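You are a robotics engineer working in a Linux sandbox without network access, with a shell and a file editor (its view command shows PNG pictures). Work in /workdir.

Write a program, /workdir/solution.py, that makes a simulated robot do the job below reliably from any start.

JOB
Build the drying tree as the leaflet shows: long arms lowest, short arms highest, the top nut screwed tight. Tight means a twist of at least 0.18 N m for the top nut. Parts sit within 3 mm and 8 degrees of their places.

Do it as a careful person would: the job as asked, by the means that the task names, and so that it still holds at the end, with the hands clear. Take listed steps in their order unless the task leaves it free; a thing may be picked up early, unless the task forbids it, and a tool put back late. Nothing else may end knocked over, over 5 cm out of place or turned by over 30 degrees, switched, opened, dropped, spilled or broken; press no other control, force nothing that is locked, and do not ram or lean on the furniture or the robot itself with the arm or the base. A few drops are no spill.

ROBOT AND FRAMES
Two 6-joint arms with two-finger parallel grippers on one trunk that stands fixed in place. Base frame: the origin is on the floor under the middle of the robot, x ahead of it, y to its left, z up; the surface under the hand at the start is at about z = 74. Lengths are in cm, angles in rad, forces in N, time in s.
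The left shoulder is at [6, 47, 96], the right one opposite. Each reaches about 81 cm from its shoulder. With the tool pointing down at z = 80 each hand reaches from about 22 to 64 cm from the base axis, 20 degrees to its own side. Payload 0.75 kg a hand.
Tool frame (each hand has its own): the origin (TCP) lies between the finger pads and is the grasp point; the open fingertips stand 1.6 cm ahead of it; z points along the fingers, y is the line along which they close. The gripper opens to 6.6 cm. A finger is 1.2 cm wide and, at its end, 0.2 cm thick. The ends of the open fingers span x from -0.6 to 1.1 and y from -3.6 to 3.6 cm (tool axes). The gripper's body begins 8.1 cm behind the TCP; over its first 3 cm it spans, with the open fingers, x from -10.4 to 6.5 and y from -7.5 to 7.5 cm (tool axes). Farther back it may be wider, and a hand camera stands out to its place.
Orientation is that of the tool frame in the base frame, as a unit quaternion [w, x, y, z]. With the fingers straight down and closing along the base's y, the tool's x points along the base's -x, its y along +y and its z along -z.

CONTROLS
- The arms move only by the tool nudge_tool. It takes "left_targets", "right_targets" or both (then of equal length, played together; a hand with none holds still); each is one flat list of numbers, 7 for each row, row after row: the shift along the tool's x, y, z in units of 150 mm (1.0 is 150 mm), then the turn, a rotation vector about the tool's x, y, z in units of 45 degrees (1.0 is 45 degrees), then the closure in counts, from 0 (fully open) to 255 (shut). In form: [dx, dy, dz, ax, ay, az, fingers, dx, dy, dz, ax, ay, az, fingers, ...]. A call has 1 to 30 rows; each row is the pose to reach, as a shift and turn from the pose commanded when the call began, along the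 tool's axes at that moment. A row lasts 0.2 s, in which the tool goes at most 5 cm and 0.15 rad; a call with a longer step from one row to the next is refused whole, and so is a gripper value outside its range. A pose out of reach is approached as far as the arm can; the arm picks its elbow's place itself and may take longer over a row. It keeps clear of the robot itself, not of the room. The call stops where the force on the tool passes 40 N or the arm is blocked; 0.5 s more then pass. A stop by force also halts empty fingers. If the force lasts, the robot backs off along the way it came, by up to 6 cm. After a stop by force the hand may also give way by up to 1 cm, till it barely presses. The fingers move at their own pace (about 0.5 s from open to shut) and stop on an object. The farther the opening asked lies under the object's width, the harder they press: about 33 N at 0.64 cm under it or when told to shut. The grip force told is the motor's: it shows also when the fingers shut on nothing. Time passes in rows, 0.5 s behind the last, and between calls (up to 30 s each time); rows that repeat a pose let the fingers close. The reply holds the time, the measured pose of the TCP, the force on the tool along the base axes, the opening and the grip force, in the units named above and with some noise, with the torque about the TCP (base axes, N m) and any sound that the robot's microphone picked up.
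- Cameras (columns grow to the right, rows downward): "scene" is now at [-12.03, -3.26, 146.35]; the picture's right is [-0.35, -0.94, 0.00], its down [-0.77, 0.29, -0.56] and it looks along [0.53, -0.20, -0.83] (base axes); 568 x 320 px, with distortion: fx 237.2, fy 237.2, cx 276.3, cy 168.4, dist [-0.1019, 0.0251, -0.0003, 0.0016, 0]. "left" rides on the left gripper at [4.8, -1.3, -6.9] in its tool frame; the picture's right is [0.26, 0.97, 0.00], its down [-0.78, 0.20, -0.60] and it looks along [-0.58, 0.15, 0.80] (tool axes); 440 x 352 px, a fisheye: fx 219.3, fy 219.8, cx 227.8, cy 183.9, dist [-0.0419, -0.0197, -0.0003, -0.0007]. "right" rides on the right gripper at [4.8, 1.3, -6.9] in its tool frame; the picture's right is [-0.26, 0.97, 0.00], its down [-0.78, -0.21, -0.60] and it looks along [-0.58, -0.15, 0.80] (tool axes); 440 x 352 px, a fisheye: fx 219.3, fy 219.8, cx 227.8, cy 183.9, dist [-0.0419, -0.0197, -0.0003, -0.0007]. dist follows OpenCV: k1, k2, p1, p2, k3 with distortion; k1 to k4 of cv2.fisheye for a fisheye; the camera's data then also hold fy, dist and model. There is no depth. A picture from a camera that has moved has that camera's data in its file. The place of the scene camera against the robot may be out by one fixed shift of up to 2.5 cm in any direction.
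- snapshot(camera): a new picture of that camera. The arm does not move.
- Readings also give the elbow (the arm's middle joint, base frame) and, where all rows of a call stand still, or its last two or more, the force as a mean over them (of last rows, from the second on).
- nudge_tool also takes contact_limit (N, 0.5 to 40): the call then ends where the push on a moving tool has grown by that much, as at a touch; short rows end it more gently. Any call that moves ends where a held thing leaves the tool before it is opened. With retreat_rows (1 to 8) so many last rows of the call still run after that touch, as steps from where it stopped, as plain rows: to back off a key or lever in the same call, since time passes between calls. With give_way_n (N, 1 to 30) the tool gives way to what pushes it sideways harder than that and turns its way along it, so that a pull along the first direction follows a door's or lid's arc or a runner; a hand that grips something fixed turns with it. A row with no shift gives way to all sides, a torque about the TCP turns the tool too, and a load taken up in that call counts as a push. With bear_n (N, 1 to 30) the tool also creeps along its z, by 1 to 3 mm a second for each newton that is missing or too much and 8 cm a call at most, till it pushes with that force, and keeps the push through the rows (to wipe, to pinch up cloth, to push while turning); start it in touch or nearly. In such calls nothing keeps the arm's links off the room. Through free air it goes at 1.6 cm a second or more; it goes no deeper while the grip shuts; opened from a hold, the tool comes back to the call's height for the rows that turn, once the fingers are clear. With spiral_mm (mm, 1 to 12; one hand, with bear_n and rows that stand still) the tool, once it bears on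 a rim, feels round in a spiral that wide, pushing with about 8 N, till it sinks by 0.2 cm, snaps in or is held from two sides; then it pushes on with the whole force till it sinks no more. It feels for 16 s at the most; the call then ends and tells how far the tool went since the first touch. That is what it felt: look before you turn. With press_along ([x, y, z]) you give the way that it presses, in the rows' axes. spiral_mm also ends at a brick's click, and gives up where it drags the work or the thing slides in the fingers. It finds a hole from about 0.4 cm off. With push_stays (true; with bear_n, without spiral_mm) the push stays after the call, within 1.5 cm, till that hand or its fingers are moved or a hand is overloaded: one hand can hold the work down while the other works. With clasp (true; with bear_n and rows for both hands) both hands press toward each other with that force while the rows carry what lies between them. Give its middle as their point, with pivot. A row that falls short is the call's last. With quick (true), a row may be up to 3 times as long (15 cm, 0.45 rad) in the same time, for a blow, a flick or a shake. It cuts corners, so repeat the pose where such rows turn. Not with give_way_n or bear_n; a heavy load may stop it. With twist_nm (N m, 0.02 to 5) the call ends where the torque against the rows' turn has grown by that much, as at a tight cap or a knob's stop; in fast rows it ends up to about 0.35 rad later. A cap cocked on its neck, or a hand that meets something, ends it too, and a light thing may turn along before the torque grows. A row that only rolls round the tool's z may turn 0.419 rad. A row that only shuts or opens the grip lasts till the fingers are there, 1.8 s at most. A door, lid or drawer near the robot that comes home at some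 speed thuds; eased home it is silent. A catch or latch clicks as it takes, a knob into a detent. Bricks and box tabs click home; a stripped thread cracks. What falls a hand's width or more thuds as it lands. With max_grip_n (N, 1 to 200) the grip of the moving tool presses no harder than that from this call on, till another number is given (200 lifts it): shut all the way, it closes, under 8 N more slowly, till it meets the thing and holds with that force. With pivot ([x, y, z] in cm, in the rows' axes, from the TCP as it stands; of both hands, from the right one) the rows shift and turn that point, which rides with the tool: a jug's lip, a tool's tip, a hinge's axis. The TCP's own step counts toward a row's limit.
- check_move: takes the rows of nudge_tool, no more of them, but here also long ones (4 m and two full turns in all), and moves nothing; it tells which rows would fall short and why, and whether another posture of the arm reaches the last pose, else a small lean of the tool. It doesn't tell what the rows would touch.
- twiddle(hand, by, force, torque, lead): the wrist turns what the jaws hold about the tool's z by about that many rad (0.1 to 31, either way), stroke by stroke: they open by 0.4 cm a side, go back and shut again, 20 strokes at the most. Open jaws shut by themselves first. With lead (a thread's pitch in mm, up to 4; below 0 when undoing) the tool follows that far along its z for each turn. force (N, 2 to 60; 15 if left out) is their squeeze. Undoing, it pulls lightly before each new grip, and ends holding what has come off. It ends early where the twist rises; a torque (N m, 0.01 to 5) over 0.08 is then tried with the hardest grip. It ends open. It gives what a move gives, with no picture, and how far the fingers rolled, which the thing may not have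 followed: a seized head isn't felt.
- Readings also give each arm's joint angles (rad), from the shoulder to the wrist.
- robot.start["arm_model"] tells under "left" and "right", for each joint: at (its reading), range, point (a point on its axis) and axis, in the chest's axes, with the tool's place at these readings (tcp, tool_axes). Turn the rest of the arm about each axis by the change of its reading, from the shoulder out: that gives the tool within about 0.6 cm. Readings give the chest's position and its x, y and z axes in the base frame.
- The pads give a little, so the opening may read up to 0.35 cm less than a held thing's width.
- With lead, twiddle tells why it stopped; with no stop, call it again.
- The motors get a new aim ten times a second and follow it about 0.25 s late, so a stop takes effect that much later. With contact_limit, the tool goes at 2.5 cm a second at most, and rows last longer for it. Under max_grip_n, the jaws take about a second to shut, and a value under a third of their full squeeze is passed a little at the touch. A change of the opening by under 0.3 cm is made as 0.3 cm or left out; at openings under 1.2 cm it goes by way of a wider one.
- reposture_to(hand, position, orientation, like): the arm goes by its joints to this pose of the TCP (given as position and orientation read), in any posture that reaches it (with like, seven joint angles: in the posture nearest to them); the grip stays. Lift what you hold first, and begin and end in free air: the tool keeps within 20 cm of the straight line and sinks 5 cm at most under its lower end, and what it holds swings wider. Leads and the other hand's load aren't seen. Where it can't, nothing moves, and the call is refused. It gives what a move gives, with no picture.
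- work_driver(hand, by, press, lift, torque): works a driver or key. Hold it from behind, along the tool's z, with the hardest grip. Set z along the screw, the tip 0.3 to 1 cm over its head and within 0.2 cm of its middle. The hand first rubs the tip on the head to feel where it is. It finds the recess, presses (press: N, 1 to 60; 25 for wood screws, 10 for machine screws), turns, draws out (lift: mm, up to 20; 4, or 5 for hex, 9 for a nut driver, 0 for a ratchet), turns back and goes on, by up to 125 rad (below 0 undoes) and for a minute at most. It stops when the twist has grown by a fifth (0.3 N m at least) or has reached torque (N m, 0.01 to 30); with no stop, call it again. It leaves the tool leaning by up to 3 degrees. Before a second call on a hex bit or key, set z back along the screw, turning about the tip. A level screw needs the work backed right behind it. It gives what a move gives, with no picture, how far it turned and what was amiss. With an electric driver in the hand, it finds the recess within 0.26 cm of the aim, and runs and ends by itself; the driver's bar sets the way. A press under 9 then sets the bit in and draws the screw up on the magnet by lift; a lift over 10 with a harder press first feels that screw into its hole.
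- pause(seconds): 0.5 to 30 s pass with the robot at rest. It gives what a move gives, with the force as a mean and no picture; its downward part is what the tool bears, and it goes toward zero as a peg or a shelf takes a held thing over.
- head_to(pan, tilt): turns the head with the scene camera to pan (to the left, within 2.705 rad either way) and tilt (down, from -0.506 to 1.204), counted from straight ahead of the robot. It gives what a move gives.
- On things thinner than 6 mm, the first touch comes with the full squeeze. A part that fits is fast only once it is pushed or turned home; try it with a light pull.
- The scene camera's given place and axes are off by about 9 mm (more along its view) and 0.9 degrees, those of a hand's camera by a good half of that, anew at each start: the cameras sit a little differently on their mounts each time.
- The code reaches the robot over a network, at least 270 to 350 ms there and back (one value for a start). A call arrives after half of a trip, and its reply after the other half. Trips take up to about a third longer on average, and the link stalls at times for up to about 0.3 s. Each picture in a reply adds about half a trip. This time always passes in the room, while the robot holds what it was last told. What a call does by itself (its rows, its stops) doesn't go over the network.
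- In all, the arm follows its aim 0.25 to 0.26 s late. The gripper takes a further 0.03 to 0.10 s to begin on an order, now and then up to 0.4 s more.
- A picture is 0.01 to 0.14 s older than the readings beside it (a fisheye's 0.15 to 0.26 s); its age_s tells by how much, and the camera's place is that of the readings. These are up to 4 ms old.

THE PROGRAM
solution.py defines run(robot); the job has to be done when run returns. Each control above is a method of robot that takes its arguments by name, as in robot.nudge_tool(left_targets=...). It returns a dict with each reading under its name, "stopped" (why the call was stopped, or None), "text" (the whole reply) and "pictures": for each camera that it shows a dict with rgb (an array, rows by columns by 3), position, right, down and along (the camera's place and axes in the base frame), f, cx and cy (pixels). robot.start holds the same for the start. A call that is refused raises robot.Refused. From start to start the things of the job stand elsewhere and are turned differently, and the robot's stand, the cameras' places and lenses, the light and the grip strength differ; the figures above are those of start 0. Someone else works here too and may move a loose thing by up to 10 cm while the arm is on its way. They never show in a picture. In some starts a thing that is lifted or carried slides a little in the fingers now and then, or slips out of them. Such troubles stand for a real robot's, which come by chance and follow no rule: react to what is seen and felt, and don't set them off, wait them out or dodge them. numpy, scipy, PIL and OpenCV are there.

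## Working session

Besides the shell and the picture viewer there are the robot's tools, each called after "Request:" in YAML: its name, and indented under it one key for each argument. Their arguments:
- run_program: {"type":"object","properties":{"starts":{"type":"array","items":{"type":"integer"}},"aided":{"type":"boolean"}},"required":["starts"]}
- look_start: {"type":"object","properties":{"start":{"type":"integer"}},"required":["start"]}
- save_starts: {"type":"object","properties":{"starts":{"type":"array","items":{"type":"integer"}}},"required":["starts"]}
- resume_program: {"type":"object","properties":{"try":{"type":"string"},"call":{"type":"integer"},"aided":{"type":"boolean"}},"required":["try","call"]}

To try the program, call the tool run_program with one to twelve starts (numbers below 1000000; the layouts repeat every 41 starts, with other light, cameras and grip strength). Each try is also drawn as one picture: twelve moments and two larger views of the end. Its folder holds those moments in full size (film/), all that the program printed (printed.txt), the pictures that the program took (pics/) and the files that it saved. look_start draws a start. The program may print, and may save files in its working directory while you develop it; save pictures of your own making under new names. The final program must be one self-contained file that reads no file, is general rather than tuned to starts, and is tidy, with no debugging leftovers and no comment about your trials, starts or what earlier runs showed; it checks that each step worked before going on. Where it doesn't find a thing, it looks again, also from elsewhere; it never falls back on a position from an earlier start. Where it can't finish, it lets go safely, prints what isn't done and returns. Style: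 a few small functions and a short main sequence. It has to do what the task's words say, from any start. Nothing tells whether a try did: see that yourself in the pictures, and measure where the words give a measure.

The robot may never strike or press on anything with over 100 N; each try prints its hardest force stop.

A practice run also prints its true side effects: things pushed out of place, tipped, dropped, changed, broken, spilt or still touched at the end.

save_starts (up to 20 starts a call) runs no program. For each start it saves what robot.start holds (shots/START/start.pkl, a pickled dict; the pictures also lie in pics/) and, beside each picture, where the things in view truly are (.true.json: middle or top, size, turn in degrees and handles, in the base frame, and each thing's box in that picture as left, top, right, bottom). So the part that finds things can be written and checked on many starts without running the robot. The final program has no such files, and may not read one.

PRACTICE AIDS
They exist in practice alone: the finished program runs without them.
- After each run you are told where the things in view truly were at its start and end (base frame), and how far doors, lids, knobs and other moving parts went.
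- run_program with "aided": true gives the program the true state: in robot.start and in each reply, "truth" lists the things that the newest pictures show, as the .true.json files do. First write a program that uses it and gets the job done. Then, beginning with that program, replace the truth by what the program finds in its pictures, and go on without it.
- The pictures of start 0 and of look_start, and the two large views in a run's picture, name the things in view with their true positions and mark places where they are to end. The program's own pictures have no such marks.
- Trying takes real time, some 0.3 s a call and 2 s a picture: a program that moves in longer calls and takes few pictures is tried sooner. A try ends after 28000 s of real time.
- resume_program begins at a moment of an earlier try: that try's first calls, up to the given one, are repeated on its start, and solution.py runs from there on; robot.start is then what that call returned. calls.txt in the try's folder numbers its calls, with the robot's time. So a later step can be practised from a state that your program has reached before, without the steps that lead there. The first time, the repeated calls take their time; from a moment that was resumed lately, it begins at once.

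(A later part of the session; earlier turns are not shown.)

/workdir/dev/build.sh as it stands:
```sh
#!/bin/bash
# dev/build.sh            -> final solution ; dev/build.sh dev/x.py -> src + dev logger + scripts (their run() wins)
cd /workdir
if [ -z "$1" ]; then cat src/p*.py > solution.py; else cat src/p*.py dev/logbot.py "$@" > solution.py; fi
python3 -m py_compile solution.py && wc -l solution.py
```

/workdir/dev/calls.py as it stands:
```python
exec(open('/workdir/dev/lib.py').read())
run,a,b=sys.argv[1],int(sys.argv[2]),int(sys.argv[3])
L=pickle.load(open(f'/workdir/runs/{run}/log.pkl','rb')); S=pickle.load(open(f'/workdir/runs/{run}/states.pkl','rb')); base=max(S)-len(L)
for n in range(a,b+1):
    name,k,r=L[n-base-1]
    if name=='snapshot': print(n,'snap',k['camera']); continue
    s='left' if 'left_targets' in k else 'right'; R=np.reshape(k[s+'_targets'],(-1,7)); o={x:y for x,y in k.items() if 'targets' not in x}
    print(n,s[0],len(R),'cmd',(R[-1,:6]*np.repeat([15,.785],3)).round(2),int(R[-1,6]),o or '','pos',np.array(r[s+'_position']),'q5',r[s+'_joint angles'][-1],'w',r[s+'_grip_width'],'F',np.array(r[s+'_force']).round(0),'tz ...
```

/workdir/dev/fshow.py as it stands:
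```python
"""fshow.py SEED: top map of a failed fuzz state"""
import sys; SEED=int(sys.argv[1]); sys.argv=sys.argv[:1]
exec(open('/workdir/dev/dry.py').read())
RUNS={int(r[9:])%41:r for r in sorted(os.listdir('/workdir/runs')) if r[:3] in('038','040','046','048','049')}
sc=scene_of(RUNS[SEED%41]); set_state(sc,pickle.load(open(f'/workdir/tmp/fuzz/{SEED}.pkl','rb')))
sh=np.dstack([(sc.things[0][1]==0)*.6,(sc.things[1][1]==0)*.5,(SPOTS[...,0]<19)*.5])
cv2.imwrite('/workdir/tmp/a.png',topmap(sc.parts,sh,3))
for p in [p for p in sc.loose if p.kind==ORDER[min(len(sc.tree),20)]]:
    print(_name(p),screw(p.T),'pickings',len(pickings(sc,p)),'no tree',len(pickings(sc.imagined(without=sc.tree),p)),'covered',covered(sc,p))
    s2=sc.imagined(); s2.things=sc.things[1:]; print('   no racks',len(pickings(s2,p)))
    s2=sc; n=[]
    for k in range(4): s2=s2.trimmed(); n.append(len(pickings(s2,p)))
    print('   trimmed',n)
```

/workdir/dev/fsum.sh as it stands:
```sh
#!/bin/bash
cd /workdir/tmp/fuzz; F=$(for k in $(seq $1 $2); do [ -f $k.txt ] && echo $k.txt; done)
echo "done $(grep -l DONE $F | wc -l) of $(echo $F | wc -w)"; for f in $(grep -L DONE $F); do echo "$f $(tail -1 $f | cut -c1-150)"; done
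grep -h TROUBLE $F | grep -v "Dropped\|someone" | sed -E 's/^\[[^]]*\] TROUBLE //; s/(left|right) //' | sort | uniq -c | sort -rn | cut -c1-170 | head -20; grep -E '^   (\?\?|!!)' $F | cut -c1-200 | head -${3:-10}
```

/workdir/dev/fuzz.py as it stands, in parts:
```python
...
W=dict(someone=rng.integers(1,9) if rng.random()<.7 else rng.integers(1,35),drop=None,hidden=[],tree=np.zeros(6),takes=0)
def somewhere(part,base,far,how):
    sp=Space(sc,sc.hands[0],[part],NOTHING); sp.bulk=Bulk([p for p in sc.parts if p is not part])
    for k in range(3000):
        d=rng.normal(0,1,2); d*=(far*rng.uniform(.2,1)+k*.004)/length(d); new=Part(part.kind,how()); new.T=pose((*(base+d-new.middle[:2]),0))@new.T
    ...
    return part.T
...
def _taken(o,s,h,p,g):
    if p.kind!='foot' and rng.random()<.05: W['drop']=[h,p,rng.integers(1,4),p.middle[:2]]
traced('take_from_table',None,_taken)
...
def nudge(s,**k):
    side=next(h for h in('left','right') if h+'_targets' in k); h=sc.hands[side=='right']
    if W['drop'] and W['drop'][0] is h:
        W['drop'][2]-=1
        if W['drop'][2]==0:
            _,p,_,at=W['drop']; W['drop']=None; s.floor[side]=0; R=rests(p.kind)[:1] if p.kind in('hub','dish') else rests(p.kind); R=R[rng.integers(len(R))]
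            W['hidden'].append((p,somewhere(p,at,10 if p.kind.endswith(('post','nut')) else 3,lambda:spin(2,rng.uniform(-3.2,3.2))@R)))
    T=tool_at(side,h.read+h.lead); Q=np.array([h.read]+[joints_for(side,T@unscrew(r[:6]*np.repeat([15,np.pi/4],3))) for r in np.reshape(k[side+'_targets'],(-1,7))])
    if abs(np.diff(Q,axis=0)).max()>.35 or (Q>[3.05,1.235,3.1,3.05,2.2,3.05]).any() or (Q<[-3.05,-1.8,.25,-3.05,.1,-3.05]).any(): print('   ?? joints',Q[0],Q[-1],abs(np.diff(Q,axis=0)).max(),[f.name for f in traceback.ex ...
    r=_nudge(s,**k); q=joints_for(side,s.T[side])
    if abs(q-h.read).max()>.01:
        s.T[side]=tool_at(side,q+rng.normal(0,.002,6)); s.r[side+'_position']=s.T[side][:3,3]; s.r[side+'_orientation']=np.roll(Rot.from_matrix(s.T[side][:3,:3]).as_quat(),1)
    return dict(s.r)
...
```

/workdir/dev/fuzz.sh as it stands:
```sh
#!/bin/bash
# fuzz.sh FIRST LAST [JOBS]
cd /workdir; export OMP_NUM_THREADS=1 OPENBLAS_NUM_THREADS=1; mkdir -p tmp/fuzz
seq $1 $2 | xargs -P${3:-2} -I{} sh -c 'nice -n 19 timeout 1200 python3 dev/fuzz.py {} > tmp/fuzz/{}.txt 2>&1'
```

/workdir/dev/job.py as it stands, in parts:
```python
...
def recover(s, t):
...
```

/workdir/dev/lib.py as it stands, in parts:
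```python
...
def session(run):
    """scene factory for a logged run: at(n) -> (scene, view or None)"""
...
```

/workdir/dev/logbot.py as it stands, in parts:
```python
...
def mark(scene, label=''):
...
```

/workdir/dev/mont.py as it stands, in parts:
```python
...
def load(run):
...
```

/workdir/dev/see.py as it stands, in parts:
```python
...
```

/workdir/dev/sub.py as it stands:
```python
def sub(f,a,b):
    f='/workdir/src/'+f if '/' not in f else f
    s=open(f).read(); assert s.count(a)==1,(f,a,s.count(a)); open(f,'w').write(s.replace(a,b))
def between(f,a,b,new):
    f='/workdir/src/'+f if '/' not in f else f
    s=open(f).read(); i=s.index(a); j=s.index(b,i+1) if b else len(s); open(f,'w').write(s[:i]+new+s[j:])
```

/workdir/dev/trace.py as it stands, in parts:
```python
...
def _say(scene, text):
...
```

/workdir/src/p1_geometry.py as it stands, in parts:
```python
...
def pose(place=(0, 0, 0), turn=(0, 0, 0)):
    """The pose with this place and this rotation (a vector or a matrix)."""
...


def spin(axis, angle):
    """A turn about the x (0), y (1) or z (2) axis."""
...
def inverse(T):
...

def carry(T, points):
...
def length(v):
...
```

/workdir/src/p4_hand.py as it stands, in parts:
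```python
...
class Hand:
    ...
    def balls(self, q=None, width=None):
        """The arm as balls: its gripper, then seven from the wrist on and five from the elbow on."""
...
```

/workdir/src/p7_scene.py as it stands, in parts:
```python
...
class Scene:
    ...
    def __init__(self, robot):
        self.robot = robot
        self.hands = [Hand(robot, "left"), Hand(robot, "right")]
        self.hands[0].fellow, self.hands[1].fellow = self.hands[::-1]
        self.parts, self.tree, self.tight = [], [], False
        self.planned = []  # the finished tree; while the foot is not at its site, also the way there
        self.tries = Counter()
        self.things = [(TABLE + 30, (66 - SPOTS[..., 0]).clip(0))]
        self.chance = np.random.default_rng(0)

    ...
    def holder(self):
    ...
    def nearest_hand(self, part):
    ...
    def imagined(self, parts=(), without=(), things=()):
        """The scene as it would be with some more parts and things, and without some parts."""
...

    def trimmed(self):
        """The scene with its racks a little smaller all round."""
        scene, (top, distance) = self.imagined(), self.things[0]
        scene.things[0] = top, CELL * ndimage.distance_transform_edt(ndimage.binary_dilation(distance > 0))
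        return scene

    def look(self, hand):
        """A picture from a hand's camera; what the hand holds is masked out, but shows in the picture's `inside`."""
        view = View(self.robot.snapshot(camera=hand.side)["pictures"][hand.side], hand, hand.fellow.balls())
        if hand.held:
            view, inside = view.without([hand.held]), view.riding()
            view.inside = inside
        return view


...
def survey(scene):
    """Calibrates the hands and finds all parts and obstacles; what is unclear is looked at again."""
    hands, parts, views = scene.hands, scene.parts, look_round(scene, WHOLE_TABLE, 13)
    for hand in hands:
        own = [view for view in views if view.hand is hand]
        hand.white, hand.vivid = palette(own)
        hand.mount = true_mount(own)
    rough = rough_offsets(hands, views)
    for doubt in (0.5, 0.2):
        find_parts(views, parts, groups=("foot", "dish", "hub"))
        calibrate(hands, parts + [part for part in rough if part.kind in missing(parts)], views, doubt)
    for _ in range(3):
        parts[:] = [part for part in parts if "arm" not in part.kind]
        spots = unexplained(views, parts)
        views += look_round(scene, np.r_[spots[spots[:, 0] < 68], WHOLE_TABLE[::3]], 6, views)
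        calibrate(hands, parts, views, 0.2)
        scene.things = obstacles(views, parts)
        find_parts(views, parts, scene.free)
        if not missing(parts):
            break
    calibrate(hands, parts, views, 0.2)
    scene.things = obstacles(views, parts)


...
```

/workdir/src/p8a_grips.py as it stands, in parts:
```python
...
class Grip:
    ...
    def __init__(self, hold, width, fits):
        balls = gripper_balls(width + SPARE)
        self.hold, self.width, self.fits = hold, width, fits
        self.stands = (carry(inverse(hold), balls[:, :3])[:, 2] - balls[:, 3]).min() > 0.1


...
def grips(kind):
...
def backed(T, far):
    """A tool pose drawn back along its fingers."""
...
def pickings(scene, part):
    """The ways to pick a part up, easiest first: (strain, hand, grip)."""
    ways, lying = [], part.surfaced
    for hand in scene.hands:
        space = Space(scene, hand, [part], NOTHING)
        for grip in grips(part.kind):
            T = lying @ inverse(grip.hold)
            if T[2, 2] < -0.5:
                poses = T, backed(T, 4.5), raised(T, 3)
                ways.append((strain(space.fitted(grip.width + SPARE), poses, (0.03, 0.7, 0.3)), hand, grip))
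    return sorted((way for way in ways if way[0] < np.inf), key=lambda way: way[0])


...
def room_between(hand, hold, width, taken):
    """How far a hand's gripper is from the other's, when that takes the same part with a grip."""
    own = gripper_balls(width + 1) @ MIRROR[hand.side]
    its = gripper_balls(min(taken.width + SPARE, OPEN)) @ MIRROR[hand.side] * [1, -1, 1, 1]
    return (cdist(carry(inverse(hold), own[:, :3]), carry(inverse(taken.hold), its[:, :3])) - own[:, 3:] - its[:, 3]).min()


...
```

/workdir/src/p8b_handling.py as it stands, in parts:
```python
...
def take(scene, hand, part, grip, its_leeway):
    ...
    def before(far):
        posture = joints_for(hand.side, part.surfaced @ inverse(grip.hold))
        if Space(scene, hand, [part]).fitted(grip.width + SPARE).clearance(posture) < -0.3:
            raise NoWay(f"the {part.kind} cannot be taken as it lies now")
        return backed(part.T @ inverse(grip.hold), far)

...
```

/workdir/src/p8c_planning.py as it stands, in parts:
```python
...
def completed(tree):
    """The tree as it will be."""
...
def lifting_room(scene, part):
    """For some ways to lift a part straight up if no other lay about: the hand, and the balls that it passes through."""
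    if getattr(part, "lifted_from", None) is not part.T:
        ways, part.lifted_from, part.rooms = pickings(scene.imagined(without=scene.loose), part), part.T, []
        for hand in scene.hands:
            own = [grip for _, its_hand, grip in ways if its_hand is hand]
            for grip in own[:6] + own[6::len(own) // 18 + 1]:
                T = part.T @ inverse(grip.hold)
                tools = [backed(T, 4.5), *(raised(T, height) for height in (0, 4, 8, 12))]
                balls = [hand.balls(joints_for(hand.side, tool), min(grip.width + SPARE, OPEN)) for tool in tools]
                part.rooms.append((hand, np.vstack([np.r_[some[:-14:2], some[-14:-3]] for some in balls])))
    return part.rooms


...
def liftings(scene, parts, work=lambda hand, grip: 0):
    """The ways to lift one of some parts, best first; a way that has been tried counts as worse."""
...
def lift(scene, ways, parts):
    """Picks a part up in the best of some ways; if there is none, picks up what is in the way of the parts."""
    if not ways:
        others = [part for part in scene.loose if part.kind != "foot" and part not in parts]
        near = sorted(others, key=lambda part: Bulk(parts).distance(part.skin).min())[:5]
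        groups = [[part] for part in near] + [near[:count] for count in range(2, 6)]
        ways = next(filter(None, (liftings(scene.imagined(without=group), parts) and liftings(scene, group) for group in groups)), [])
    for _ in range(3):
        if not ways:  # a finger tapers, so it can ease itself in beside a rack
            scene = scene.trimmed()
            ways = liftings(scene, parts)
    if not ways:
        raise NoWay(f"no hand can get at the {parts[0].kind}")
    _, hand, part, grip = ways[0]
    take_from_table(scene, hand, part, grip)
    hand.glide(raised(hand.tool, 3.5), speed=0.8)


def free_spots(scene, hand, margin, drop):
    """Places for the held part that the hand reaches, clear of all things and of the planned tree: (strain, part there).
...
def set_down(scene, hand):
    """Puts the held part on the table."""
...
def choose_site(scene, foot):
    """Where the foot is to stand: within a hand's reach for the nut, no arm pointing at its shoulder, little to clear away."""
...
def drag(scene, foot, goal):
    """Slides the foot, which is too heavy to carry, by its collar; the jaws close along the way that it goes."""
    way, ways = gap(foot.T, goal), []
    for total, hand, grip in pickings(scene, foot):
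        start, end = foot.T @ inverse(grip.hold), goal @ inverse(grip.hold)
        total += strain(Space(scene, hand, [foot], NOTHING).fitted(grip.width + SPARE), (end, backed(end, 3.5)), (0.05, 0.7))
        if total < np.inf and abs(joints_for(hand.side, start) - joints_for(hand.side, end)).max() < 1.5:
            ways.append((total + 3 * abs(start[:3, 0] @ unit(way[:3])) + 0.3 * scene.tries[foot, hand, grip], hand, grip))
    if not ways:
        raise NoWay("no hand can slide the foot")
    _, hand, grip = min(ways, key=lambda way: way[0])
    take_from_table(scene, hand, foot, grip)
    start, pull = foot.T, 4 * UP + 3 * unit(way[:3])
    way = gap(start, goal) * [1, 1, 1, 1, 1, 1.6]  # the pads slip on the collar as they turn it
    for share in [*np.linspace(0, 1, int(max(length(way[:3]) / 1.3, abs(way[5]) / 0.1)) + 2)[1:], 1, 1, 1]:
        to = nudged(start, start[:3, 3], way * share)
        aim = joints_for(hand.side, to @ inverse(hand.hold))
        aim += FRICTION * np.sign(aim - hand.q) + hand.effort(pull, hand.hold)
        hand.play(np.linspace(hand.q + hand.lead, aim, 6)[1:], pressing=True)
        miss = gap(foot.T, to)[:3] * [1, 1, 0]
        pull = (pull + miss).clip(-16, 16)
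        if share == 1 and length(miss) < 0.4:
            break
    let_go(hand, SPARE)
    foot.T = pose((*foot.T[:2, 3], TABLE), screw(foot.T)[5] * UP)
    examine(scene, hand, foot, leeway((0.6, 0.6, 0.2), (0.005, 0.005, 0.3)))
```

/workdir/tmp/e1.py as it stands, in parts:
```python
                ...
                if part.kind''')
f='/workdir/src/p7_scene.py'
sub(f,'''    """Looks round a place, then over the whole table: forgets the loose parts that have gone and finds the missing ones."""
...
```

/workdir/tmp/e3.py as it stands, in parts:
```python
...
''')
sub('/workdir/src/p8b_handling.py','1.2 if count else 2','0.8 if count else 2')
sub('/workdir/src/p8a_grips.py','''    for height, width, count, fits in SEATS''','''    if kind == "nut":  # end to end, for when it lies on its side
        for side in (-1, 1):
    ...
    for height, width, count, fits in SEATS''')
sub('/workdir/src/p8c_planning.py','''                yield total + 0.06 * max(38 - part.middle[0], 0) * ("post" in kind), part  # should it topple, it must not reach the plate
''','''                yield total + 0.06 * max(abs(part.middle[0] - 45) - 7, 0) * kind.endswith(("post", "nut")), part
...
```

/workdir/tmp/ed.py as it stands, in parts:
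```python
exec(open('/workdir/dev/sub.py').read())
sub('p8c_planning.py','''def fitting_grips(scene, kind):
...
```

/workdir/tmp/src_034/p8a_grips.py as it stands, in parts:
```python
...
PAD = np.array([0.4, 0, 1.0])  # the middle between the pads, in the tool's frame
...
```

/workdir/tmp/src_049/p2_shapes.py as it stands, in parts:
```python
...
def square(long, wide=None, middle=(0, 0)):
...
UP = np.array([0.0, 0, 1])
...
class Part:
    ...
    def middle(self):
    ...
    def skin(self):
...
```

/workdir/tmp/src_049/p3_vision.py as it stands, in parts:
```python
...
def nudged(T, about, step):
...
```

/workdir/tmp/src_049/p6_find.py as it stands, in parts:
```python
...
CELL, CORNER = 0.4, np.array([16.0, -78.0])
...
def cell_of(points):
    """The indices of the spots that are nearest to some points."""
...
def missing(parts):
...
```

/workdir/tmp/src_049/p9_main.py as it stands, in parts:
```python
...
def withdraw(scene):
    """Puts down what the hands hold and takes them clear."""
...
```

```bash
cd /workdir && python3 - <<'EOF'
exec(open('dev/sub.py').read())
between('p7_scene.py','''    def trimmed(self):''','''    def look(self, hand):''','''    def bolder(self):
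        """The scene with its racks a little smaller, as a tapering finger eases itself in beside them, and with more lean allowed."""
        scene, (top, distance) = self.imagined(), self.things[0]
        scene.things[0] = top, CELL * ndimage.distance_transform_edt(ndimage.binary_dilation(distance > 0))
        scene.lean += 0.08
        return scene

''')
sub('p7_scene.py','''        self.tries = Counter()
''','''        self.tries = Counter()
        self.lean = 0  # how far askew the jaws may come to a part
''')
sub('p8c_planning.py','''    for _ in range(3):
        if not ways:  # a finger tapers, so it can ease itself in beside a rack
            scene = scene.trimmed()
            ways = liftings(scene, parts)
''','''    if not ways and scene.lean < 0.2:
        scene = scene.bolder()
        return lift(scene, liftings(scene, parts), parts)
''')
sub('p8c_planning.py','''if there is none, picks up what is in the way of the parts."""''','''if there is none, picks up what is in the way of the parts, or gets bolder."""''')
sub('p8a_grips.py','''        self.stands = (carry(inverse(hold), balls[:, :3])[:, 2] - balls[:, 3]).min() > 0.1
''','''        self.tool = inverse(hold)  # where the jaws close, in the part's frame
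        self.stands = (carry(self.tool, balls[:, :3])[:, 2] - balls[:, 3]).min() > 0.1

    @cache
    def leaning(self, lean):
        """The grip taken with the tool leaning sideways, which reaches farther; the jaws then roll the part square."""
        grip = copy(self)
        grip.tool = self.tool @ pose(PAD - abs(lean) * UP) @ spin(0, lean) @ pose(-PAD)
        return grip if lean else self
''')
sub('p8a_grips.py','''        for grip in grips(part.kind):
            T = lying @ inverse(grip.hold)
''','''        for grip in (grip.leaning(lean) for grip in grips(part.kind) for lean in {-scene.lean, 0, scene.lean}):
            T = lying @ grip.tool
''')
sub('p8b_handling.py','''part.surfaced @ inverse(grip.hold))''','''part.surfaced @ grip.tool)''')
sub('p8b_handling.py','''        return backed(part.T @ inverse(grip.hold), far)''','''        return backed(part.T @ grip.tool, far)''')
sub('p8c_planning.py','''                T = part.T @ inverse(grip.hold)''','''                T = part.T @ grip.tool''')
sub('p8c_planning.py','''foot.T @ inverse(grip.hold), goal @ inverse(grip.hold)''','''foot.T @ grip.tool, goal @ grip.tool''')
sub('p8a_grips.py','''carry(inverse(taken.hold), its[:, :3])''','''carry(taken.tool, its[:, :3])''')
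sub('/workdir/dev/fshow.py','s2.trimmed()','s2.bolder()')
EOF
grep -n "grip" dev/logbot.py | head; for k in 12 20; do grep -h "Dropped\|someone\|found" tmp/fuzz/$k.txt | cut -c1-120; python3 dev/fshow.py $k; done
```

```text
18:HAND_KEYS = ('offset', 'lead', 'closure', 'mount', 'white', 'vivid', 'read', 'width', 'hold', 'force', 'grip')
22:    return dict(hands=[{**{k: getattr(h, k) for k in HAND_KEYS}, 'grip': h.grip and (h.grip.hold, h.grip.width, h.grip.fits), 'held': ix(h.held)} for h in scene.hands], parts=[(p.kind, p.T.copy()) for p in scene.parts],
32:        h.vivid = h.vivid or 1; h.grip = h.grip and Grip(*h.grip); h.held = None if d['held'] is None else scene.parts[d['held']]
[54|104s|11c] TROUBLE Lost: the foot was moved by someone  <build place_foot drag examine find_near>
[85|185s|13c]   found foot@45,7,77
medium arm@55,-12,75(up -0.0) [ 57.91 -18.58  74.63   0.99   1.5    1.5 ] pickings 0 no tree 0 covered False
   no racks 0
   trimmed [35, 44, 51, 39]
[52|104s|14c] TROUBLE Lost: the foot was moved by someone  <build place_foot drag examine find_near>
[84|189s|16c]   found foot@44,-1,77
[98|214s|17c] TROUBLE Dropped: the long arm has slipped from the right hand  <build place_foot clear_away lift glide shi
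[129|296s|19c]   found long arm@28,-2,75
[420|979s|35c] TROUBLE Dropped: the long arm has slipped from the left hand  <build add_part fetch lift glide shift play
[450|1058s|37c]   found long arm@40,23,76(up -1.0)
long arm@40,23,76(up -1.0) [39.77 14.3  75.25 -2.25 -2.15 -0.06] pickings 0 no tree 0 covered True
   no racks 14
   trimmed [0, 0, 18, 33]
```

```bash
cd /workdir && python3 - <<'EOF'
exec(open('dev/sub.py').read())
sub('/workdir/dev/fuzz.py',"""            W['hidden'].append((p,somewhere(p,at,10 if p.kind.endswith(('post','nut')) else 3,lambda:spin(2,rng.uniform(-3.2,3.2))@R)))""",
"""            if 'arm' in p.kind and W['was'][2,2]>.9 and rng.random()<.7: W['hidden'].append((p,nudged(W['was'],np.r_[at,76],rng.normal(0,(.7,.4,0,0,0,.06)))@pose((0,0,.6))@spin(0,np.pi/2*rng.integers(4))@pose((0,0,-.6))))
            else: W['hidden'].append((p,somewhere(p,at,10 if p.kind.endswith(('post','nut')) else 3 if 'arm' not in p.kind else 14 if W['was'][2,2]>.9 else 4,lambda:spin(2,rng.uniform(-3.2,3.2))@R)))""")
sub('/workdir/dev/fuzz.py',"W['drop']=[h,p,rng.integers(1,4),p.middle[:2]]","W['drop']=[h,p,rng.integers(1,4),p.middle[:2]]; W['was']=p.T")
EOF
cat > dev/lean.py <<'EOF'


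# ---- dev only: leaning grips and grips beside a rack
def job(scene):
    survey(scene); _say(scene, f'surveyed, missing {dict(missing(scene.parts))}')
    foot = next(p for p in scene.parts if p.kind == 'foot'); scene.planned = completed([Part('foot', choose_site(scene, foot))])
    flat = sorted((p for p in scene.loose if 'arm' in p.kind and p.middle[2] < 75.3), key=lambda p: -length(p.middle - scene.nearest_hand(p).shoulder))
    plain = best_spot
    def beside(s, hand):
        now = s.imagined(without=[hand.held]); bare = now.imagined(); bare.things = now.things[1:]; bold = now.bolder().bolder()
        for _ in range(6):
            for _, part in free_spots(s, hand, .5, .3):
                if s.things[0][1][cell_of(part.skin)].max() < 5 and not pickings(now, part) and pickings(bare, part) and pickings(bold, part):
                    _say(s, '  beside a rack'); return part.T
        return plain(s, hand)
    for k, (part, lean) in enumerate(zip(flat * 3, (.16, .24, .08))):
        try:
            mark(scene); s = scene.imagined(); s.lean = lean
            ways = [w for w in liftings(s, [part]) if w[3] not in grips(part.kind)]; _say(scene, f'LEAN {lean} {len(ways)} ways')
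            lift(scene, ways, [part]); hand = scene.holder
            globals()['best_spot'] = beside if k != 1 else plain
            set_down(scene, hand); globals()['best_spot'] = plain
            if k != 1:
                ways = liftings(scene, [part]); _say(scene, f'RACK {len(ways)} plain ways')
                lift(scene, ways, [part]); _say(scene, f'  force {scene.holder.force}'); set_down(scene, scene.holder)
        except Trouble as t:
            globals()['best_spot'] = plain; recover(scene, t)
    withdraw(scene)
EOF
dev/build.sh dev/trace.py dev/job.py dev/lean.py; (nohup dev/fuzz.sh 22 70 2 >/dev/null 2>&1 &)
```

```text
2377 solution.py
```

Request:
run_program:
  starts: [12,3,8,20]
  aided: true

```text
start 12: the program ran to its end; ended at 513 s after 217 calls; force stops 0; side effects: none; picture: runs/050_start12/film.png
truly, at the start (base frame, cm): drying tree foot middle [41.4, 7.3, 76.9], turned -94.0 degrees; drip dish middle [55.4, 30.1, 74.8], turned 180.0 degrees; post middle [67.8, -11.4, 80.1], turned -88.0 degrees; hub middle [55.6, 2.6, 75.0], turned -31.0 degrees; long arm middle [34.6, 16.2, 74.6], turned -155.0 degrees; long arm middle [35.9, -17.1, 76.5], turned 1.0 degrees; long arm middle [36.5, 30.6, 76.5], turned 0.0 degrees; long arm middle [36.0, -20.7, 76.5], turned 1.0 degrees; post middle [51.7, -24.0, 80.1], turned -103.0 degrees; hub middle [59.7, -28.4, 75.0], turned -99.0 degrees; medium arm middle [31.0, 22.8, 74.6], turned 0.0 degrees; medium arm middle [55.0, -11.5, 74.6], turned 113.0 degrees; medium arm middle [35.0, 37.8, 76.5], turned 0.0 degrees; medium arm middle [28.9, -39.2, 74.6], turned -41.0 degrees; threaded top post middle [70.9, -16.6, 79.5], turned -86.0 degrees; hub middle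 [33.8, -8.1, 75.0], turned 135.0 degrees
truly, at the end (base frame, cm): drying tree foot middle [41.4, 7.3, 76.9], turned -94.0 degrees; drip dish middle [55.4, 30.1, 74.8], turned 180.0 degrees; post middle [67.8, -11.4, 80.1], turned -88.0 degrees; hub middle [55.6, 2.6, 75.0], turned -31.0 degrees; long arm middle [52.7, 50.8, 74.6], turned -40.0 degrees; long arm middle [35.9, -17.1, 76.5], turned 1.0 degrees; long arm middle [36.5, 30.6, 76.5], turned 0.0 degrees; long arm middle [36.0, -20.7, 76.5], turned 1.0 degrees; post middle [51.7, -24.0, 80.1], turned -103.0 degrees; hub middle [59.7, -28.4, 75.0], turned -99.0 degrees; medium arm middle [31.0, 22.8, 74.6], turned 0.0 degrees; medium arm middle [55.3, -52.1, 74.6], turned 33.0 degrees; medium arm middle [35.0, 37.8, 76.5], turned 0.0 degrees; medium arm middle [28.9, -39.2, 74.6], turned -41.0 degrees; threaded top post middle [70.9, -16.6, 79.5], turned -86.0 degrees; hub middle [33.8, -8.1, 75.0], turned 135.0 degrees
[217] end; real 579 s, cpu 88 s, 303 MB

start 3: the program ran to its end; ended at 585 s after 233 calls; force stops 0; side effects: none; picture: runs/050_start3/film.png
truly, at the start (base frame, cm): drying tree foot middle [50.7, -0.3, 76.9], turned 95.0 degrees; drip dish middle [51.2, 25.9, 74.8], turned 169.0 degrees; post middle [59.3, -13.1, 80.1], turned -101.0 degrees; hub middle [27.0, -9.6, 75.0], turned -139.0 degrees; long arm middle [23.2, 5.2, 75.5], turned -92.0 degrees; long arm middle [30.9, -23.0, 76.5], turned -7.0 degrees; long arm middle [30.1, 6.2, 74.6], turned -21.0 degrees; long arm middle [30.5, -26.6, 76.5], turned -7.0 degrees; post middle [48.0, -24.1, 80.1], turned -59.0 degrees; hub middle [43.0, -14.7, 75.0], turned 14.0 degrees; medium arm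 middle [31.1, 28.2, 76.5], turned -2.0 degrees; medium arm middle [28.6, -29.9, 76.5], turned -7.0 degrees; medium arm middle [31.2, 31.8, 76.5], turned -2.0 degrees; medium arm middle [28.1, -33.5, 76.5], turned -7.0 degrees; threaded top post middle [43.7, -33.0, 79.5], turned -82.0 degrees; hub middle [63.5, -34.4, 75.0], turned 41.0 degrees
truly, at the end (base frame, cm): drying tree foot middle [50.7, -0.3, 76.9], turned 95.0 degrees; drip dish middle [51.2, 25.9, 74.8], turned 169.0 degrees; post middle [59.3, -13.1, 80.1], turned -101.0 degrees; hub middle [27.0, -9.6, 75.0], turned -139.0 degrees; long arm middle [45.7, 50.2, 74.6], turned 124.0 degrees; long arm middle [30.9, -23.0, 76.5], turned -7.0 degrees; long arm middle [42.9, 7.3, 74.6], turned -147.0 degrees; long arm middle [30.5, -26.6, 76.5], turned -7.0 degrees; post middle [48.0, -24.1, 80.1], turned -59.0 degrees; hub middle [43.0, -14.7, 75.0], turned 14.0 degrees; medium arm middle [31.1, 28.2, 76.5], turned -2.0 degrees; medium arm middle [28.6, -29.9, 76.5], turned -7.0 degrees; medium arm middle [31.2, 31.8, 76.5], turned -2.0 degrees; medium arm middle [28.1, -33.5, 76.5], turned -7.0 degrees; threaded top post middle [43.7, -33.0, 79.5], turned -82.0 degrees; hub middle [63.5, -34.4, 75.0], turned 41.0 degrees
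[233] end; real 636 s, cpu 94 s, 296 MB

start 8: the program ran to its end; ended at 503 s after 214 calls; force stops 0; side effects: none; picture: runs/050_start8/film.png
truly, at the start (base frame, cm): drying tree foot middle [44.8, -3.0, 76.9], turned -173.0 degrees; drip dish middle [57.7, 20.5, 74.8], turned -131.0 degrees; post middle [58.2, -19.2, 80.1], turned -85.0 degrees; hub middle [68.2, -28.9, 75.0], turned 178.0 degrees; long arm middle [35.5, 22.0, 76.5], turned -1.0 degrees; long arm middle [38.3, -22.9, 76.5], turned 0.0 degrees; long arm middle [35.6, 25.6, 76.5], turned -1.0 degrees; long arm middle [38.3, -26.5, 76.5], turned 0.0 degrees; post middle [50.3, -18.4, 80.1], turned -77.0 degrees; hub middle [61.2, -7.9, 75.0], turned 165.0 degrees; medium arm middle [29.2, -1.8, 74.6], turned -102.0 degrees; medium arm middle [36.8, -30.1, 76.5], turned 0.0 degrees; medium arm middle [34.2, 32.8, 76.5], turned -1.0 degrees; medium arm middle [36.8, -33.7, 76.5], turned 0.0 degrees; threaded top post middle [54.8, -31.4, 79.5], turned -61.0 degrees; hub middle [53.9, -39.4, 75.0], turned 119.0 degrees
truly, at the end (base frame, cm): drying tree foot middle [44.8, -3.0, 76.9], turned -173.0 degrees; drip dish middle [57.7, 20.5, 74.8], turned -131.0 degrees; post middle [58.2, -19.2, 80.1], turned -85.0 degrees; hub middle [68.2, -28.9, 75.0], turned 178.0 degrees; long arm middle [35.5, 22.0, 76.5], turned -1.0 degrees; long arm middle [38.3, -22.9, 76.5], turned 0.0 degrees; long arm middle [35.6, 25.6, 76.5], turned -1.0 degrees; long arm middle [38.3, -26.5, 76.5], turned 0.0 degrees; post middle [50.3, -18.4, 80.1], turned -77.0 degrees; hub middle [61.2, -7.9, 75.0], turned 165.0 degrees; medium arm middle [59.3, -51.9, 74.6], turned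 46.0 degrees; medium arm middle [36.8, -30.1, 76.5], turned 0.0 degrees; medium arm middle [34.2, 32.8, 76.5], turned -1.0 degrees; medium arm middle [36.8, -33.7, 76.5], turned 0.0 degrees; threaded top post middle [54.8, -31.4, 79.5], turned -61.0 degrees; hub middle [53.9, -39.4, 75.0], turned 119.0 degrees
[214] end; real 563 s, cpu 88 s, 303 MB

start 20: the program ran to its end; ended at 493 s after 220 calls; force stops 0; side effects: none; picture: runs/050_start20/film.png
truly, at the start (base frame, cm): drying tree foot middle [50.4, -7.7, 76.9], turned -109.0 degrees; drip dish middle [56.4, 13.0, 74.8], turned -109.0 degrees; post middle [54.3, -24.9, 80.1], turned -111.0 degrees; hub middle [33.9, -11.8, 75.0], turned -79.0 degrees; long arm middle [28.1, -1.6, 74.6], turned -17.0 degrees; long arm middle [36.9, -28.0, 76.5], turned 3.0 degrees; long arm middle [36.5, 20.6, 76.5], turned 0.0 degrees; long arm middle [37.0, -31.6, 76.5], turned 3.0 degrees; post middle [60.7, -32.4, 80.1], turned -120.0 degrees; hub middle [74.0, -43.5, 75.0], turned 81.0 degrees; medium arm middle [35.0, 24.2, 76.5], turned 0.0 degrees; medium arm middle [58.1, -53.2, 74.6], turned -20.0 degrees; medium arm middle [35.0, 27.8, 76.5], turned 0.0 degrees; medium arm middle [35.9, -38.9, 76.5], turned 3.0 degrees; threaded top post middle [51.3, -39.6, 79.5], turned -53.0 degrees; hub middle [41.4, -58.0, 75.0], turned -52.0 degrees
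truly, at the end (base frame, cm): drying tree foot middle [50.4, -7.7, 76.9], turned -109.0 degrees; drip dish middle [56.4, 13.0, 74.8], turned -109.0 degrees; post middle [54.3, -24.9, 80.1], turned -111.0 degrees; hub middle [33.9, -11.8, 75.0], turned -79.0 degrees; long arm middle [36.5, -20.9, 74.6], turned -158.0 degrees; long arm middle [36.9, -28.0, 76.5], turned 3.0 degrees; long arm middle [36.5, 20.4, 76.5], turned 0.0 degrees; long arm middle [37.0, -31.6, 76.5], turned 3.0 degrees; post middle [60.7, -32.4, 80.1], turned -120.0 degrees; hub middle [74.0, -43.5, 75.0], turned 81.0 degrees; medium arm middle [35.0, 24.0, 76.5], turned 0.0 degrees; medium arm middle [58.3, -53.2, 74.6], turned 2.0 degrees; medium arm middle [35.0, 27.6, 76.5], turned 0.0 degrees; medium arm middle [35.9, -38.9, 76.5], turned 3.0 degrees; threaded top post middle [51.3, -39.6, 79.5], turned -53.0 degrees; hub middle [41.4, -58.0, 75.0], turned -52.0 degrees
[220] end; real 588 s, cpu 95 s, 297 MB
```

```bash
cd /workdir && for s in 12 3 8 20; do echo == $s; grep -v "near \|^$" runs/050_start$s/trace.txt | cut -c1-130 | awk '!/hold share/ || !seen[NR-1] {print; if(/hold/) seen[NR]=1}'; done; dev/fsum.sh 22 70
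```

```text
== 12
[90|198s|43c] surveyed, missing {}
[90|198s|49c]   site [31.12  7.87  0.18] from [41.47  6.94 -0.1 ]
[90|198s|49c] LEAN 0.16 30 ways
[90|198s|49c]   take medium arm@55,-12,75(up 0.0) right tilt 0 w1.2 - at [3.  0.2 0.6]
[105|256s|50c]     taken pad off [-0.05  0.25 -0.  ] turn [-0.   0.2  0. ] w 1.1
[107|257s|51c]       hold share 0.79/1 pad [ 0.07 -0.15  0.02] turn [-0.  -1.1 -0.1] w 1.1
[117|291s|63c]   put medium arm@60,-52,75(up 0.0)
[117|291s|63c] RACK 44 plain ways
[117|291s|63c]   take medium arm@60,-52,75(up 0.0) right tilt 0 w1.2 - at [3.  0.2 0.6]
[133|323s|65c]     taken pad off [0.11 0.08 0.  ] turn [ 0.   0.1 -0. ] w 1.1
[134|325s|65c]   force [-0.6 -0.5 -3.2]
[135|325s|65c]       hold share 0.78/1 pad [-0.06  0.04 -0.02] turn [ 0.  -0.3 -0.3] w 1.1
[142|341s|69c]   put medium arm@55,-53,75(up 0.0)
[142|341s|69c] LEAN 0.24 20 ways
[142|341s|69c]   take short arm@49,-43,75(up 0.0) right tilt 0 w1.2 - at [8.8 0.3 0.6]
[146|352s|70c] TROUBLE Lost: the short arm is not where it was seen  <job lift take_from_table take examine find_near>
[162|392s|71c]   looked again, missing {}
[162|392s|72c] LEAN 0.08 71 ways
[162|392s|72c]   take long arm@35,16,75(up -0.0) left tilt 1 w1.2 - at [14.8  0.3  0.6]
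[175|416s|73c]     taken pad off [0.   0.09 0.  ] turn [-0.  -0.1  0. ] w 1.1
[177|418s|73c]       hold share 0.77/1 pad [ 0.03 -0.12 -0.01] turn [-0.  -0.1  0.1] w 1.1
[186|446s|83c]   put long arm@54,52,75(up 0.0)
[186|446s|83c] RACK 47 plain ways
[186|446s|83c]   take long arm@54,52,75(up 0.0) left tilt 0 w1.2 - at [14.8  0.3  0.6]
[200|473s|85c]     taken pad off [0.   0.06 0.  ] turn [ 0.   0.5 -0. ] w 1.1
[201|475s|85c]   force [-0.1  0.1 -3.8]
[202|475s|85c]       hold share 0.67/1 pad [0.16 0.06 0.02] turn [ 0.  -2.  -0.1] w 1.1
[213|504s|88c]   put long arm@53,51,75(up 0.0)
== 3
[88|194s|55c] surveyed, missing {}
[88|194s|64c]   site [33.99 -9.86 -0.25] from [51.63  0.09  0.11]
[88|194s|64c] LEAN 0.16 0 ways
[88|194s|64c]   take long arm@24,6,76(up 0.1) left tilt 7 w1.2 - at [ 3.  -0.2  0.6]
[103|250s|66c]     taken pad off [-0.02 -0.    0.  ] turn [ 0.  -0.3 -0. ] w 1.07
[105|252s|67c]       hold share 0.63/1 pad [-0.11 -0.13  0.  ] turn [-0.  -0.9 -0.1] w 1.07
[115|289s|79c]   put long arm@46,51,75(up 0.0)
[115|289s|79c] RACK 59 plain ways
[115|289s|79c]   take long arm@31,6,75(up -0.0) left tilt 0 w1.2 - at [3.  0.2 0.6]
[132|325s|81c]     taken pad off [0.09 0.06 0.  ] turn [ 0. -0.  0.] w 1.07
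[133|327s|81c]   force [ 0.   0.8 -3.3]
[134|327s|81c]       hold share 0.62/1 pad [ 0.1  -0.16  0.  ] turn [-0.   1.6  0.1] w 1.07
[145|357s|85c]   put long arm@36,11,75(up 0.0)
[145|357s|85c] LEAN 0.24 31 ways
[147|364s|85c]   take long arm@36,11,75(up 0.0) right tilt 0 w1.2 - at [14.8  0.3  0.6]
[165|399s|87c] TROUBLE Lost: the long arm was missed by the jaws  <job lift take_from_table take>
[196|487s|90c]   looked again, missing {}
[196|487s|90c] LEAN 0.08 133 ways
[196|487s|90c]   take long arm@36,11,75(up 0.0) left tilt 2 w1.2 - at [3.  0.2 0.6]
[200|499s|91c] TROUBLE Lost: the long arm is not where it was seen  <job lift take_from_table take examine find_near>
[231|580s|94c]   looked again, missing {}
== 8
[91|203s|45c] surveyed, missing {}
[91|203s|50c]   site [31.12 -7.87 -0.18] from [44.46 -2.8   0.11]
[91|203s|50c] LEAN 0.16 96 ways
[91|203s|50c]   take medium arm@29,-2,75(up 0.0) right tilt 0 w1.2 - at [11.8  0.2  0.6]
[104|257s|52c]     taken pad off [0.08 0.19 0.  ] turn [ 0.  -0.2  0. ] w 1.09
[106|259s|52c]       hold share 0.76/1 pad [0.09 0.02 0.01] turn [ 0.  -1.2  0. ] w 1.09
[116|294s|63c]   put medium arm@58,-50,75(up 0.0)
[116|294s|63c] RACK 57 plain ways
[116|294s|63c]   take medium arm@58,-50,75(up 0.0) right tilt 0 w1.2 - at [3.  0.2 0.6]
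[133|322s|65c]     taken pad off [-0.02  0.21  0.  ] turn [-0.  -0.5  0. ] w 1.09
[134|324s|65c]   force [ 0.8  0.1 -4.5]
[135|324s|65c]       hold share 0.61/1 pad [ 0.04 -0.09  0.02] turn [ 0.  -0.  -0.1] w 1.09
[142|341s|69c]   put medium arm@61,-52,75(up 0.0)
[142|341s|69c] LEAN 0.24 49 ways
[142|341s|69c]   take short arm@46,-53,75(up -0.0) right tilt 0 w1.2 - at [3.  0.2 0.6]
[145|345s|70c] TROUBLE Lost: the short arm is not where it was seen  <job lift take_from_table take examine find_near>
[162|394s|71c]   looked again, missing {}
[162|394s|71c] LEAN 0.08 84 ways
[162|394s|71c]   take medium arm@62,-52,75(up 0.0) right tilt 0 w1.2 - at [5.5 0.3 0.6]
[177|423s|73c]     taken pad off [0.03 0.19 0.  ] turn [ 0. -0.  0.] w 1.09
[179|424s|73c]       hold share 0.69/1 pad [-0.05 -0.04  0.01] turn [-0.  -1.3  0.1] w 1.09
[186|446s|83c]   put medium arm@59,-52,75(up 0.0)
[186|446s|83c] RACK 52 plain ways
[186|446s|83c]   take medium arm@59,-52,75(up 0.0) right tilt 0 w1.2 - at [3.  0.2 0.6]
[201|475s|84c]     taken pad off [-0.02  0.11  0.  ] turn [ 0.  -0.4  0. ] w 1.09
[202|477s|84c]   force [ 1.1  0.5 -4.2]
[203|477s|84c]       hold share 0.70/1 pad [ 0.03  0.01 -0.02] turn [ 0.  -0.3 -0.3] w 1.09
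[210|493s|88c]   put medium arm@59,-52,75(up 0.0)
== 20
[89|194s|50c] surveyed, missing {}
[89|194s|55c]   site [31.12 -7.87 -0.18] from [50.33 -7.63  0.09]
[89|194s|56c] LEAN 0.16 48 ways
[89|194s|56c]   take medium arm@58,-53,75(up -0.0) right tilt 1 w1.2 - at [8.5 0.2 0.6]
[102|246s|57c]     taken pad off [0.11 0.23 0.  ] turn [0.  0.1 0. ] w 1.08
[104|248s|58c]       hold share 0.36/1 pad [ 0. -0.  0.] turn [0. 0. 0.] w 1.08
[112|277s|70c]   put medium arm@58,-49,75(up 0.0)
[112|277s|70c] RACK 50 plain ways
[112|277s|70c]   take medium arm@58,-49,75(up 0.0) right tilt 0 w1.2 - at [3.  0.2 0.6]
[125|297s|72c]     taken pad off [0.03 0.05 0.  ] turn [ 0.  -0.3  0. ] w 1.08
[126|299s|72c]   force [ 0.   0.2 -3.2]
[127|299s|72c]       hold share 0.46/1 pad [-0.13 -0.07 -0.  ] turn [ 0.  -1.8 -0. ] w 1.08
[135|319s|77c]   put medium arm@58,-53,75(up 0.0)
[135|319s|77c] LEAN 0.24 89 ways
[135|319s|77c]   take long arm@28,-2,75(up -0.0) right tilt 2 w1.2 - at [5.5 0.3 0.6]
[153|353s|78c]     taken pad off [ 0.03  0.28 -0.  ] turn [0. 0. 0.] w 1.08
[155|355s|79c]       hold share 0.49/1 pad [ 0.09 -0.2   0.02] turn [ 0.   0.6 -0.1] w 1.08
[165|379s|81c]   put long arm@37,-21,75(up 0.0)
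[165|379s|81c] LEAN 0.08 125 ways
[167|386s|81c]   take short arm@53,31,75(up 0.0) left tilt 1 w1.2 - at [3.  0.2 0.6]
[180|409s|83c]     taken pad off [-0.03  0.14  0.  ] turn [ 0.  -0.4  0. ] w 1.08
[182|411s|83c]       hold share 0.55/1 pad [ 0.03 -0.09  0.01] turn [-0.  -0.3  0.1] w 1.08
[182|411s|88c]   beside a rack
[186|426s|88c]       hold share 0.74/1 pad [-0.01 -0.01 -0.01] turn [ 0.   0.3 -0.1] w 1.08
[191|435s|88c]   put short arm@34,40,75(up 0.0)
[191|435s|88c] RACK 0 plain ways
[191|435s|88c]   take short arm@34,40,75(up 0.0) left tilt 0 w1.2 - at [8.8 0.3 0.6]
[205|457s|90c]     taken pad off [0.1  0.08 0.  ] turn [0.  0.1 0. ] w 1.08
[206|459s|90c]   force [-0.4  0.  -3.1]
[207|459s|90c]       hold share 0.95/1 pad [-0.08 -0.07  0.01] turn [-0.   0.1  0.1] w 1.08
[216|482s|95c]   put short arm@51,41,75(up 0.0)
done 10 of 12
32.txt [320|710s|66c]   take nut@43,0,76 left tilt 11 w3.3 - at [ 0.  -0.   2.6]
33.txt [571|1261s|42c]   take medium arm@35,-32,77 right tilt 0 w1.2 fit at [0.5 0.  0.8]
26.txt:   !! clearance 2.82 -0.22 -0.22 take
26.txt:   !! clearance 1.23 -0.47 -0.47 take
```

```bash
cd /workdir && python3 - <<'EOF'
exec(open('dev/lib.py').read())
for run,a,b in (('050_start12',142,170),('050_start8',142,170)):
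    S=pickle.load(open(f'runs/{run}/states.pkl','rb'))
    for n in (a,b): print(run,n,[Part(*p).middle.round(1).tolist() for p in S[n]['parts'] if p[0]=='short arm'])
EOF
python3 dev/calls.py 050_start3 152 166 | cut -c1-200
```

```text
050_start12 142 [[32.9, -35.5, 76.6], [33.7, 41.2, 76.7], [48.5, -42.9, 74.6], [31.0, 55.5, 74.8]]
152 snap right
153 r 3 cmd [ 0.52 -0.36 -4.15  0.01  0.02 -0.  ] 0  pos [37.06  4.02 81.24] q5 -2.852 w 6.59 F [-0.  0. -3.] tz 0.04 
154 snap right
155 r 7 cmd [-4.81 -4.96  3.02  0.05  0.02 -0.  ] 0  pos [30.64  5.26 79.95] q5 -2.822 w 6.59 F [ 7. 10. -3.] tz 0.09 
156 r 4 cmd [ 0.29 -0.04  2.6   0.   -0.01  0.  ] 146  pos [30.51  5.98 78.72] q5 -2.82 w 2.81 F [-5. -9.  2.] tz 0.06 
157 snap right
158 r 4 cmd [-0.69  0.59  2.61 -0.01 -0.02 -0.  ] 146  pos [30.1   6.01 76.48] q5 -2.826 w 2.81 F [1. 1. 1.] tz -0.06 
159 r 4 cmd [ 0.26  0.03  0.82  0.02  0.01 -0.  ] 146  pos [30.04  6.23 75.86] q5 -2.834 w 2.81 F [-2. -5.  6.] tz -0.02 
160 r 4 cmd [0.11 0.02 0.19 0.   0.   0.  ] 146  pos [30.02  6.29 75.87] q5 -2.841 w 2.81 F [-2. -5.  8.] tz -0.09 
161 r 4 cmd [ 0.    0.15  0.27 -0.   -0.    0.  ] 146  pos [30.04  6.29 75.87] q5 -2.841 w 2.81 F [-4. -9. 12.] tz -0.04 
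162 r 4 cmd [ 0.02  0.1   0.24  0.   -0.   -0.  ] 146  pos [30.04  6.3  75.87] q5 -2.841 w 2.81 F [ -4. -11.  14.] tz -0.12 
163 r 5 cmd [0. 0. 0. 0. 0. 0.] 255  pos [30.54  6.04 75.44] q5 -2.854 w 0.0 F [-0. -4. 10.] tz -0.04 
164 r 5 cmd [0. 0. 0. 0. 0. 0.] 146  pos [29.7   7.16 75.87] q5 -2.855 w 2.74 F [-1.  2.  8.] tz -0.02 
165 r 5 cmd [ 0.23 -0.47 -4.58  0.02  0.03 -0.01] 146  pos [30.29  5.81 77.82] q5 -2.868 w 2.81 F [ 5. 10. -4.] tz -0.13 
166 l 5 cmd [0. 0. 0. 0. 0. 0.] 0  pos [31.7  58.83 99.73] q5 -0.012 w 6.59 F [3. 1. 0.] tz 0.0 Traceback (most recent call last):
  File "<stdin>", line 4, in <module>
KeyError: 170
```

```bash
cd /workdir && python3 - <<'EOF'
exec(open('dev/lib.py').read())
for run,a in (('050_start12',142),('050_start8',142)):
    S=pickle.load(open(f'runs/{run}/states.pkl','rb'))
    for n in (a,max(S)): print(run,n,[Part(*p).middle.round(1).tolist() for p in S[n]['parts'] if p[0]=='short arm'])
L,S,base,at=session('050_start3'); print(sorted(S)[-3:])
for n in range(157,165):
    sc,v=at(n); h=sc.hands[1]; b=h.balls(); p=min(sc.parts,key=lambda p:length(p.middle-[36,11,75])); print(n,(b[:,2]-b[:,3]).min().round(2),carry(inverse(p.T),b[[0,18],:3]).round(2).tolist(),p.skin[:,2].min().round(2))
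EOF
grep -l "not where" runs/0[3-4]*_start{3,44,85,413,12,8,418,504}/trace.txt 2>/dev/null; BOX=0,0,440,352 S=1 C=3 python3 dev/see.py 050_start12:143-146 050_start8:143-145 050_start3:150-157
```

```text
050_start12 142 [[32.9, -35.5, 76.6], [33.7, 41.2, 76.7], [48.5, -42.9, 74.6], [31.0, 55.5, 74.8]]
050_start12 217 [[32.9, -35.5, 76.7], [33.7, 41.2, 76.7], [31.0, 55.5, 74.8], [55.4, -43.1, 74.6]]
050_start8 142 [[45.6, -52.7, 74.6], [32.2, 36.7, 76.5], [32.3, 40.3, 76.5], [35.1, -40.9, 76.5]]
050_start8 214 [[32.2, 36.7, 76.5], [32.3, 40.3, 76.5], [35.2, -40.7, 76.4], [42.7, -45.7, 74.6]]
[227, 229, 233]
157 77.17 [[14.72, 2.94, -1.34], [14.72, 3.74, 1.81]] 73.95
runs/032_start3/trace.txt
runs/047_start3/trace.txt
runs/033_start8/trace.txt
runs/049_start418/trace.txt
runs/049_start504/trace.txtTraceback (most recent call last):
  File "<stdin>", line 7, in <module>
  File "<string>", line 53, in at
KeyError: 158
```

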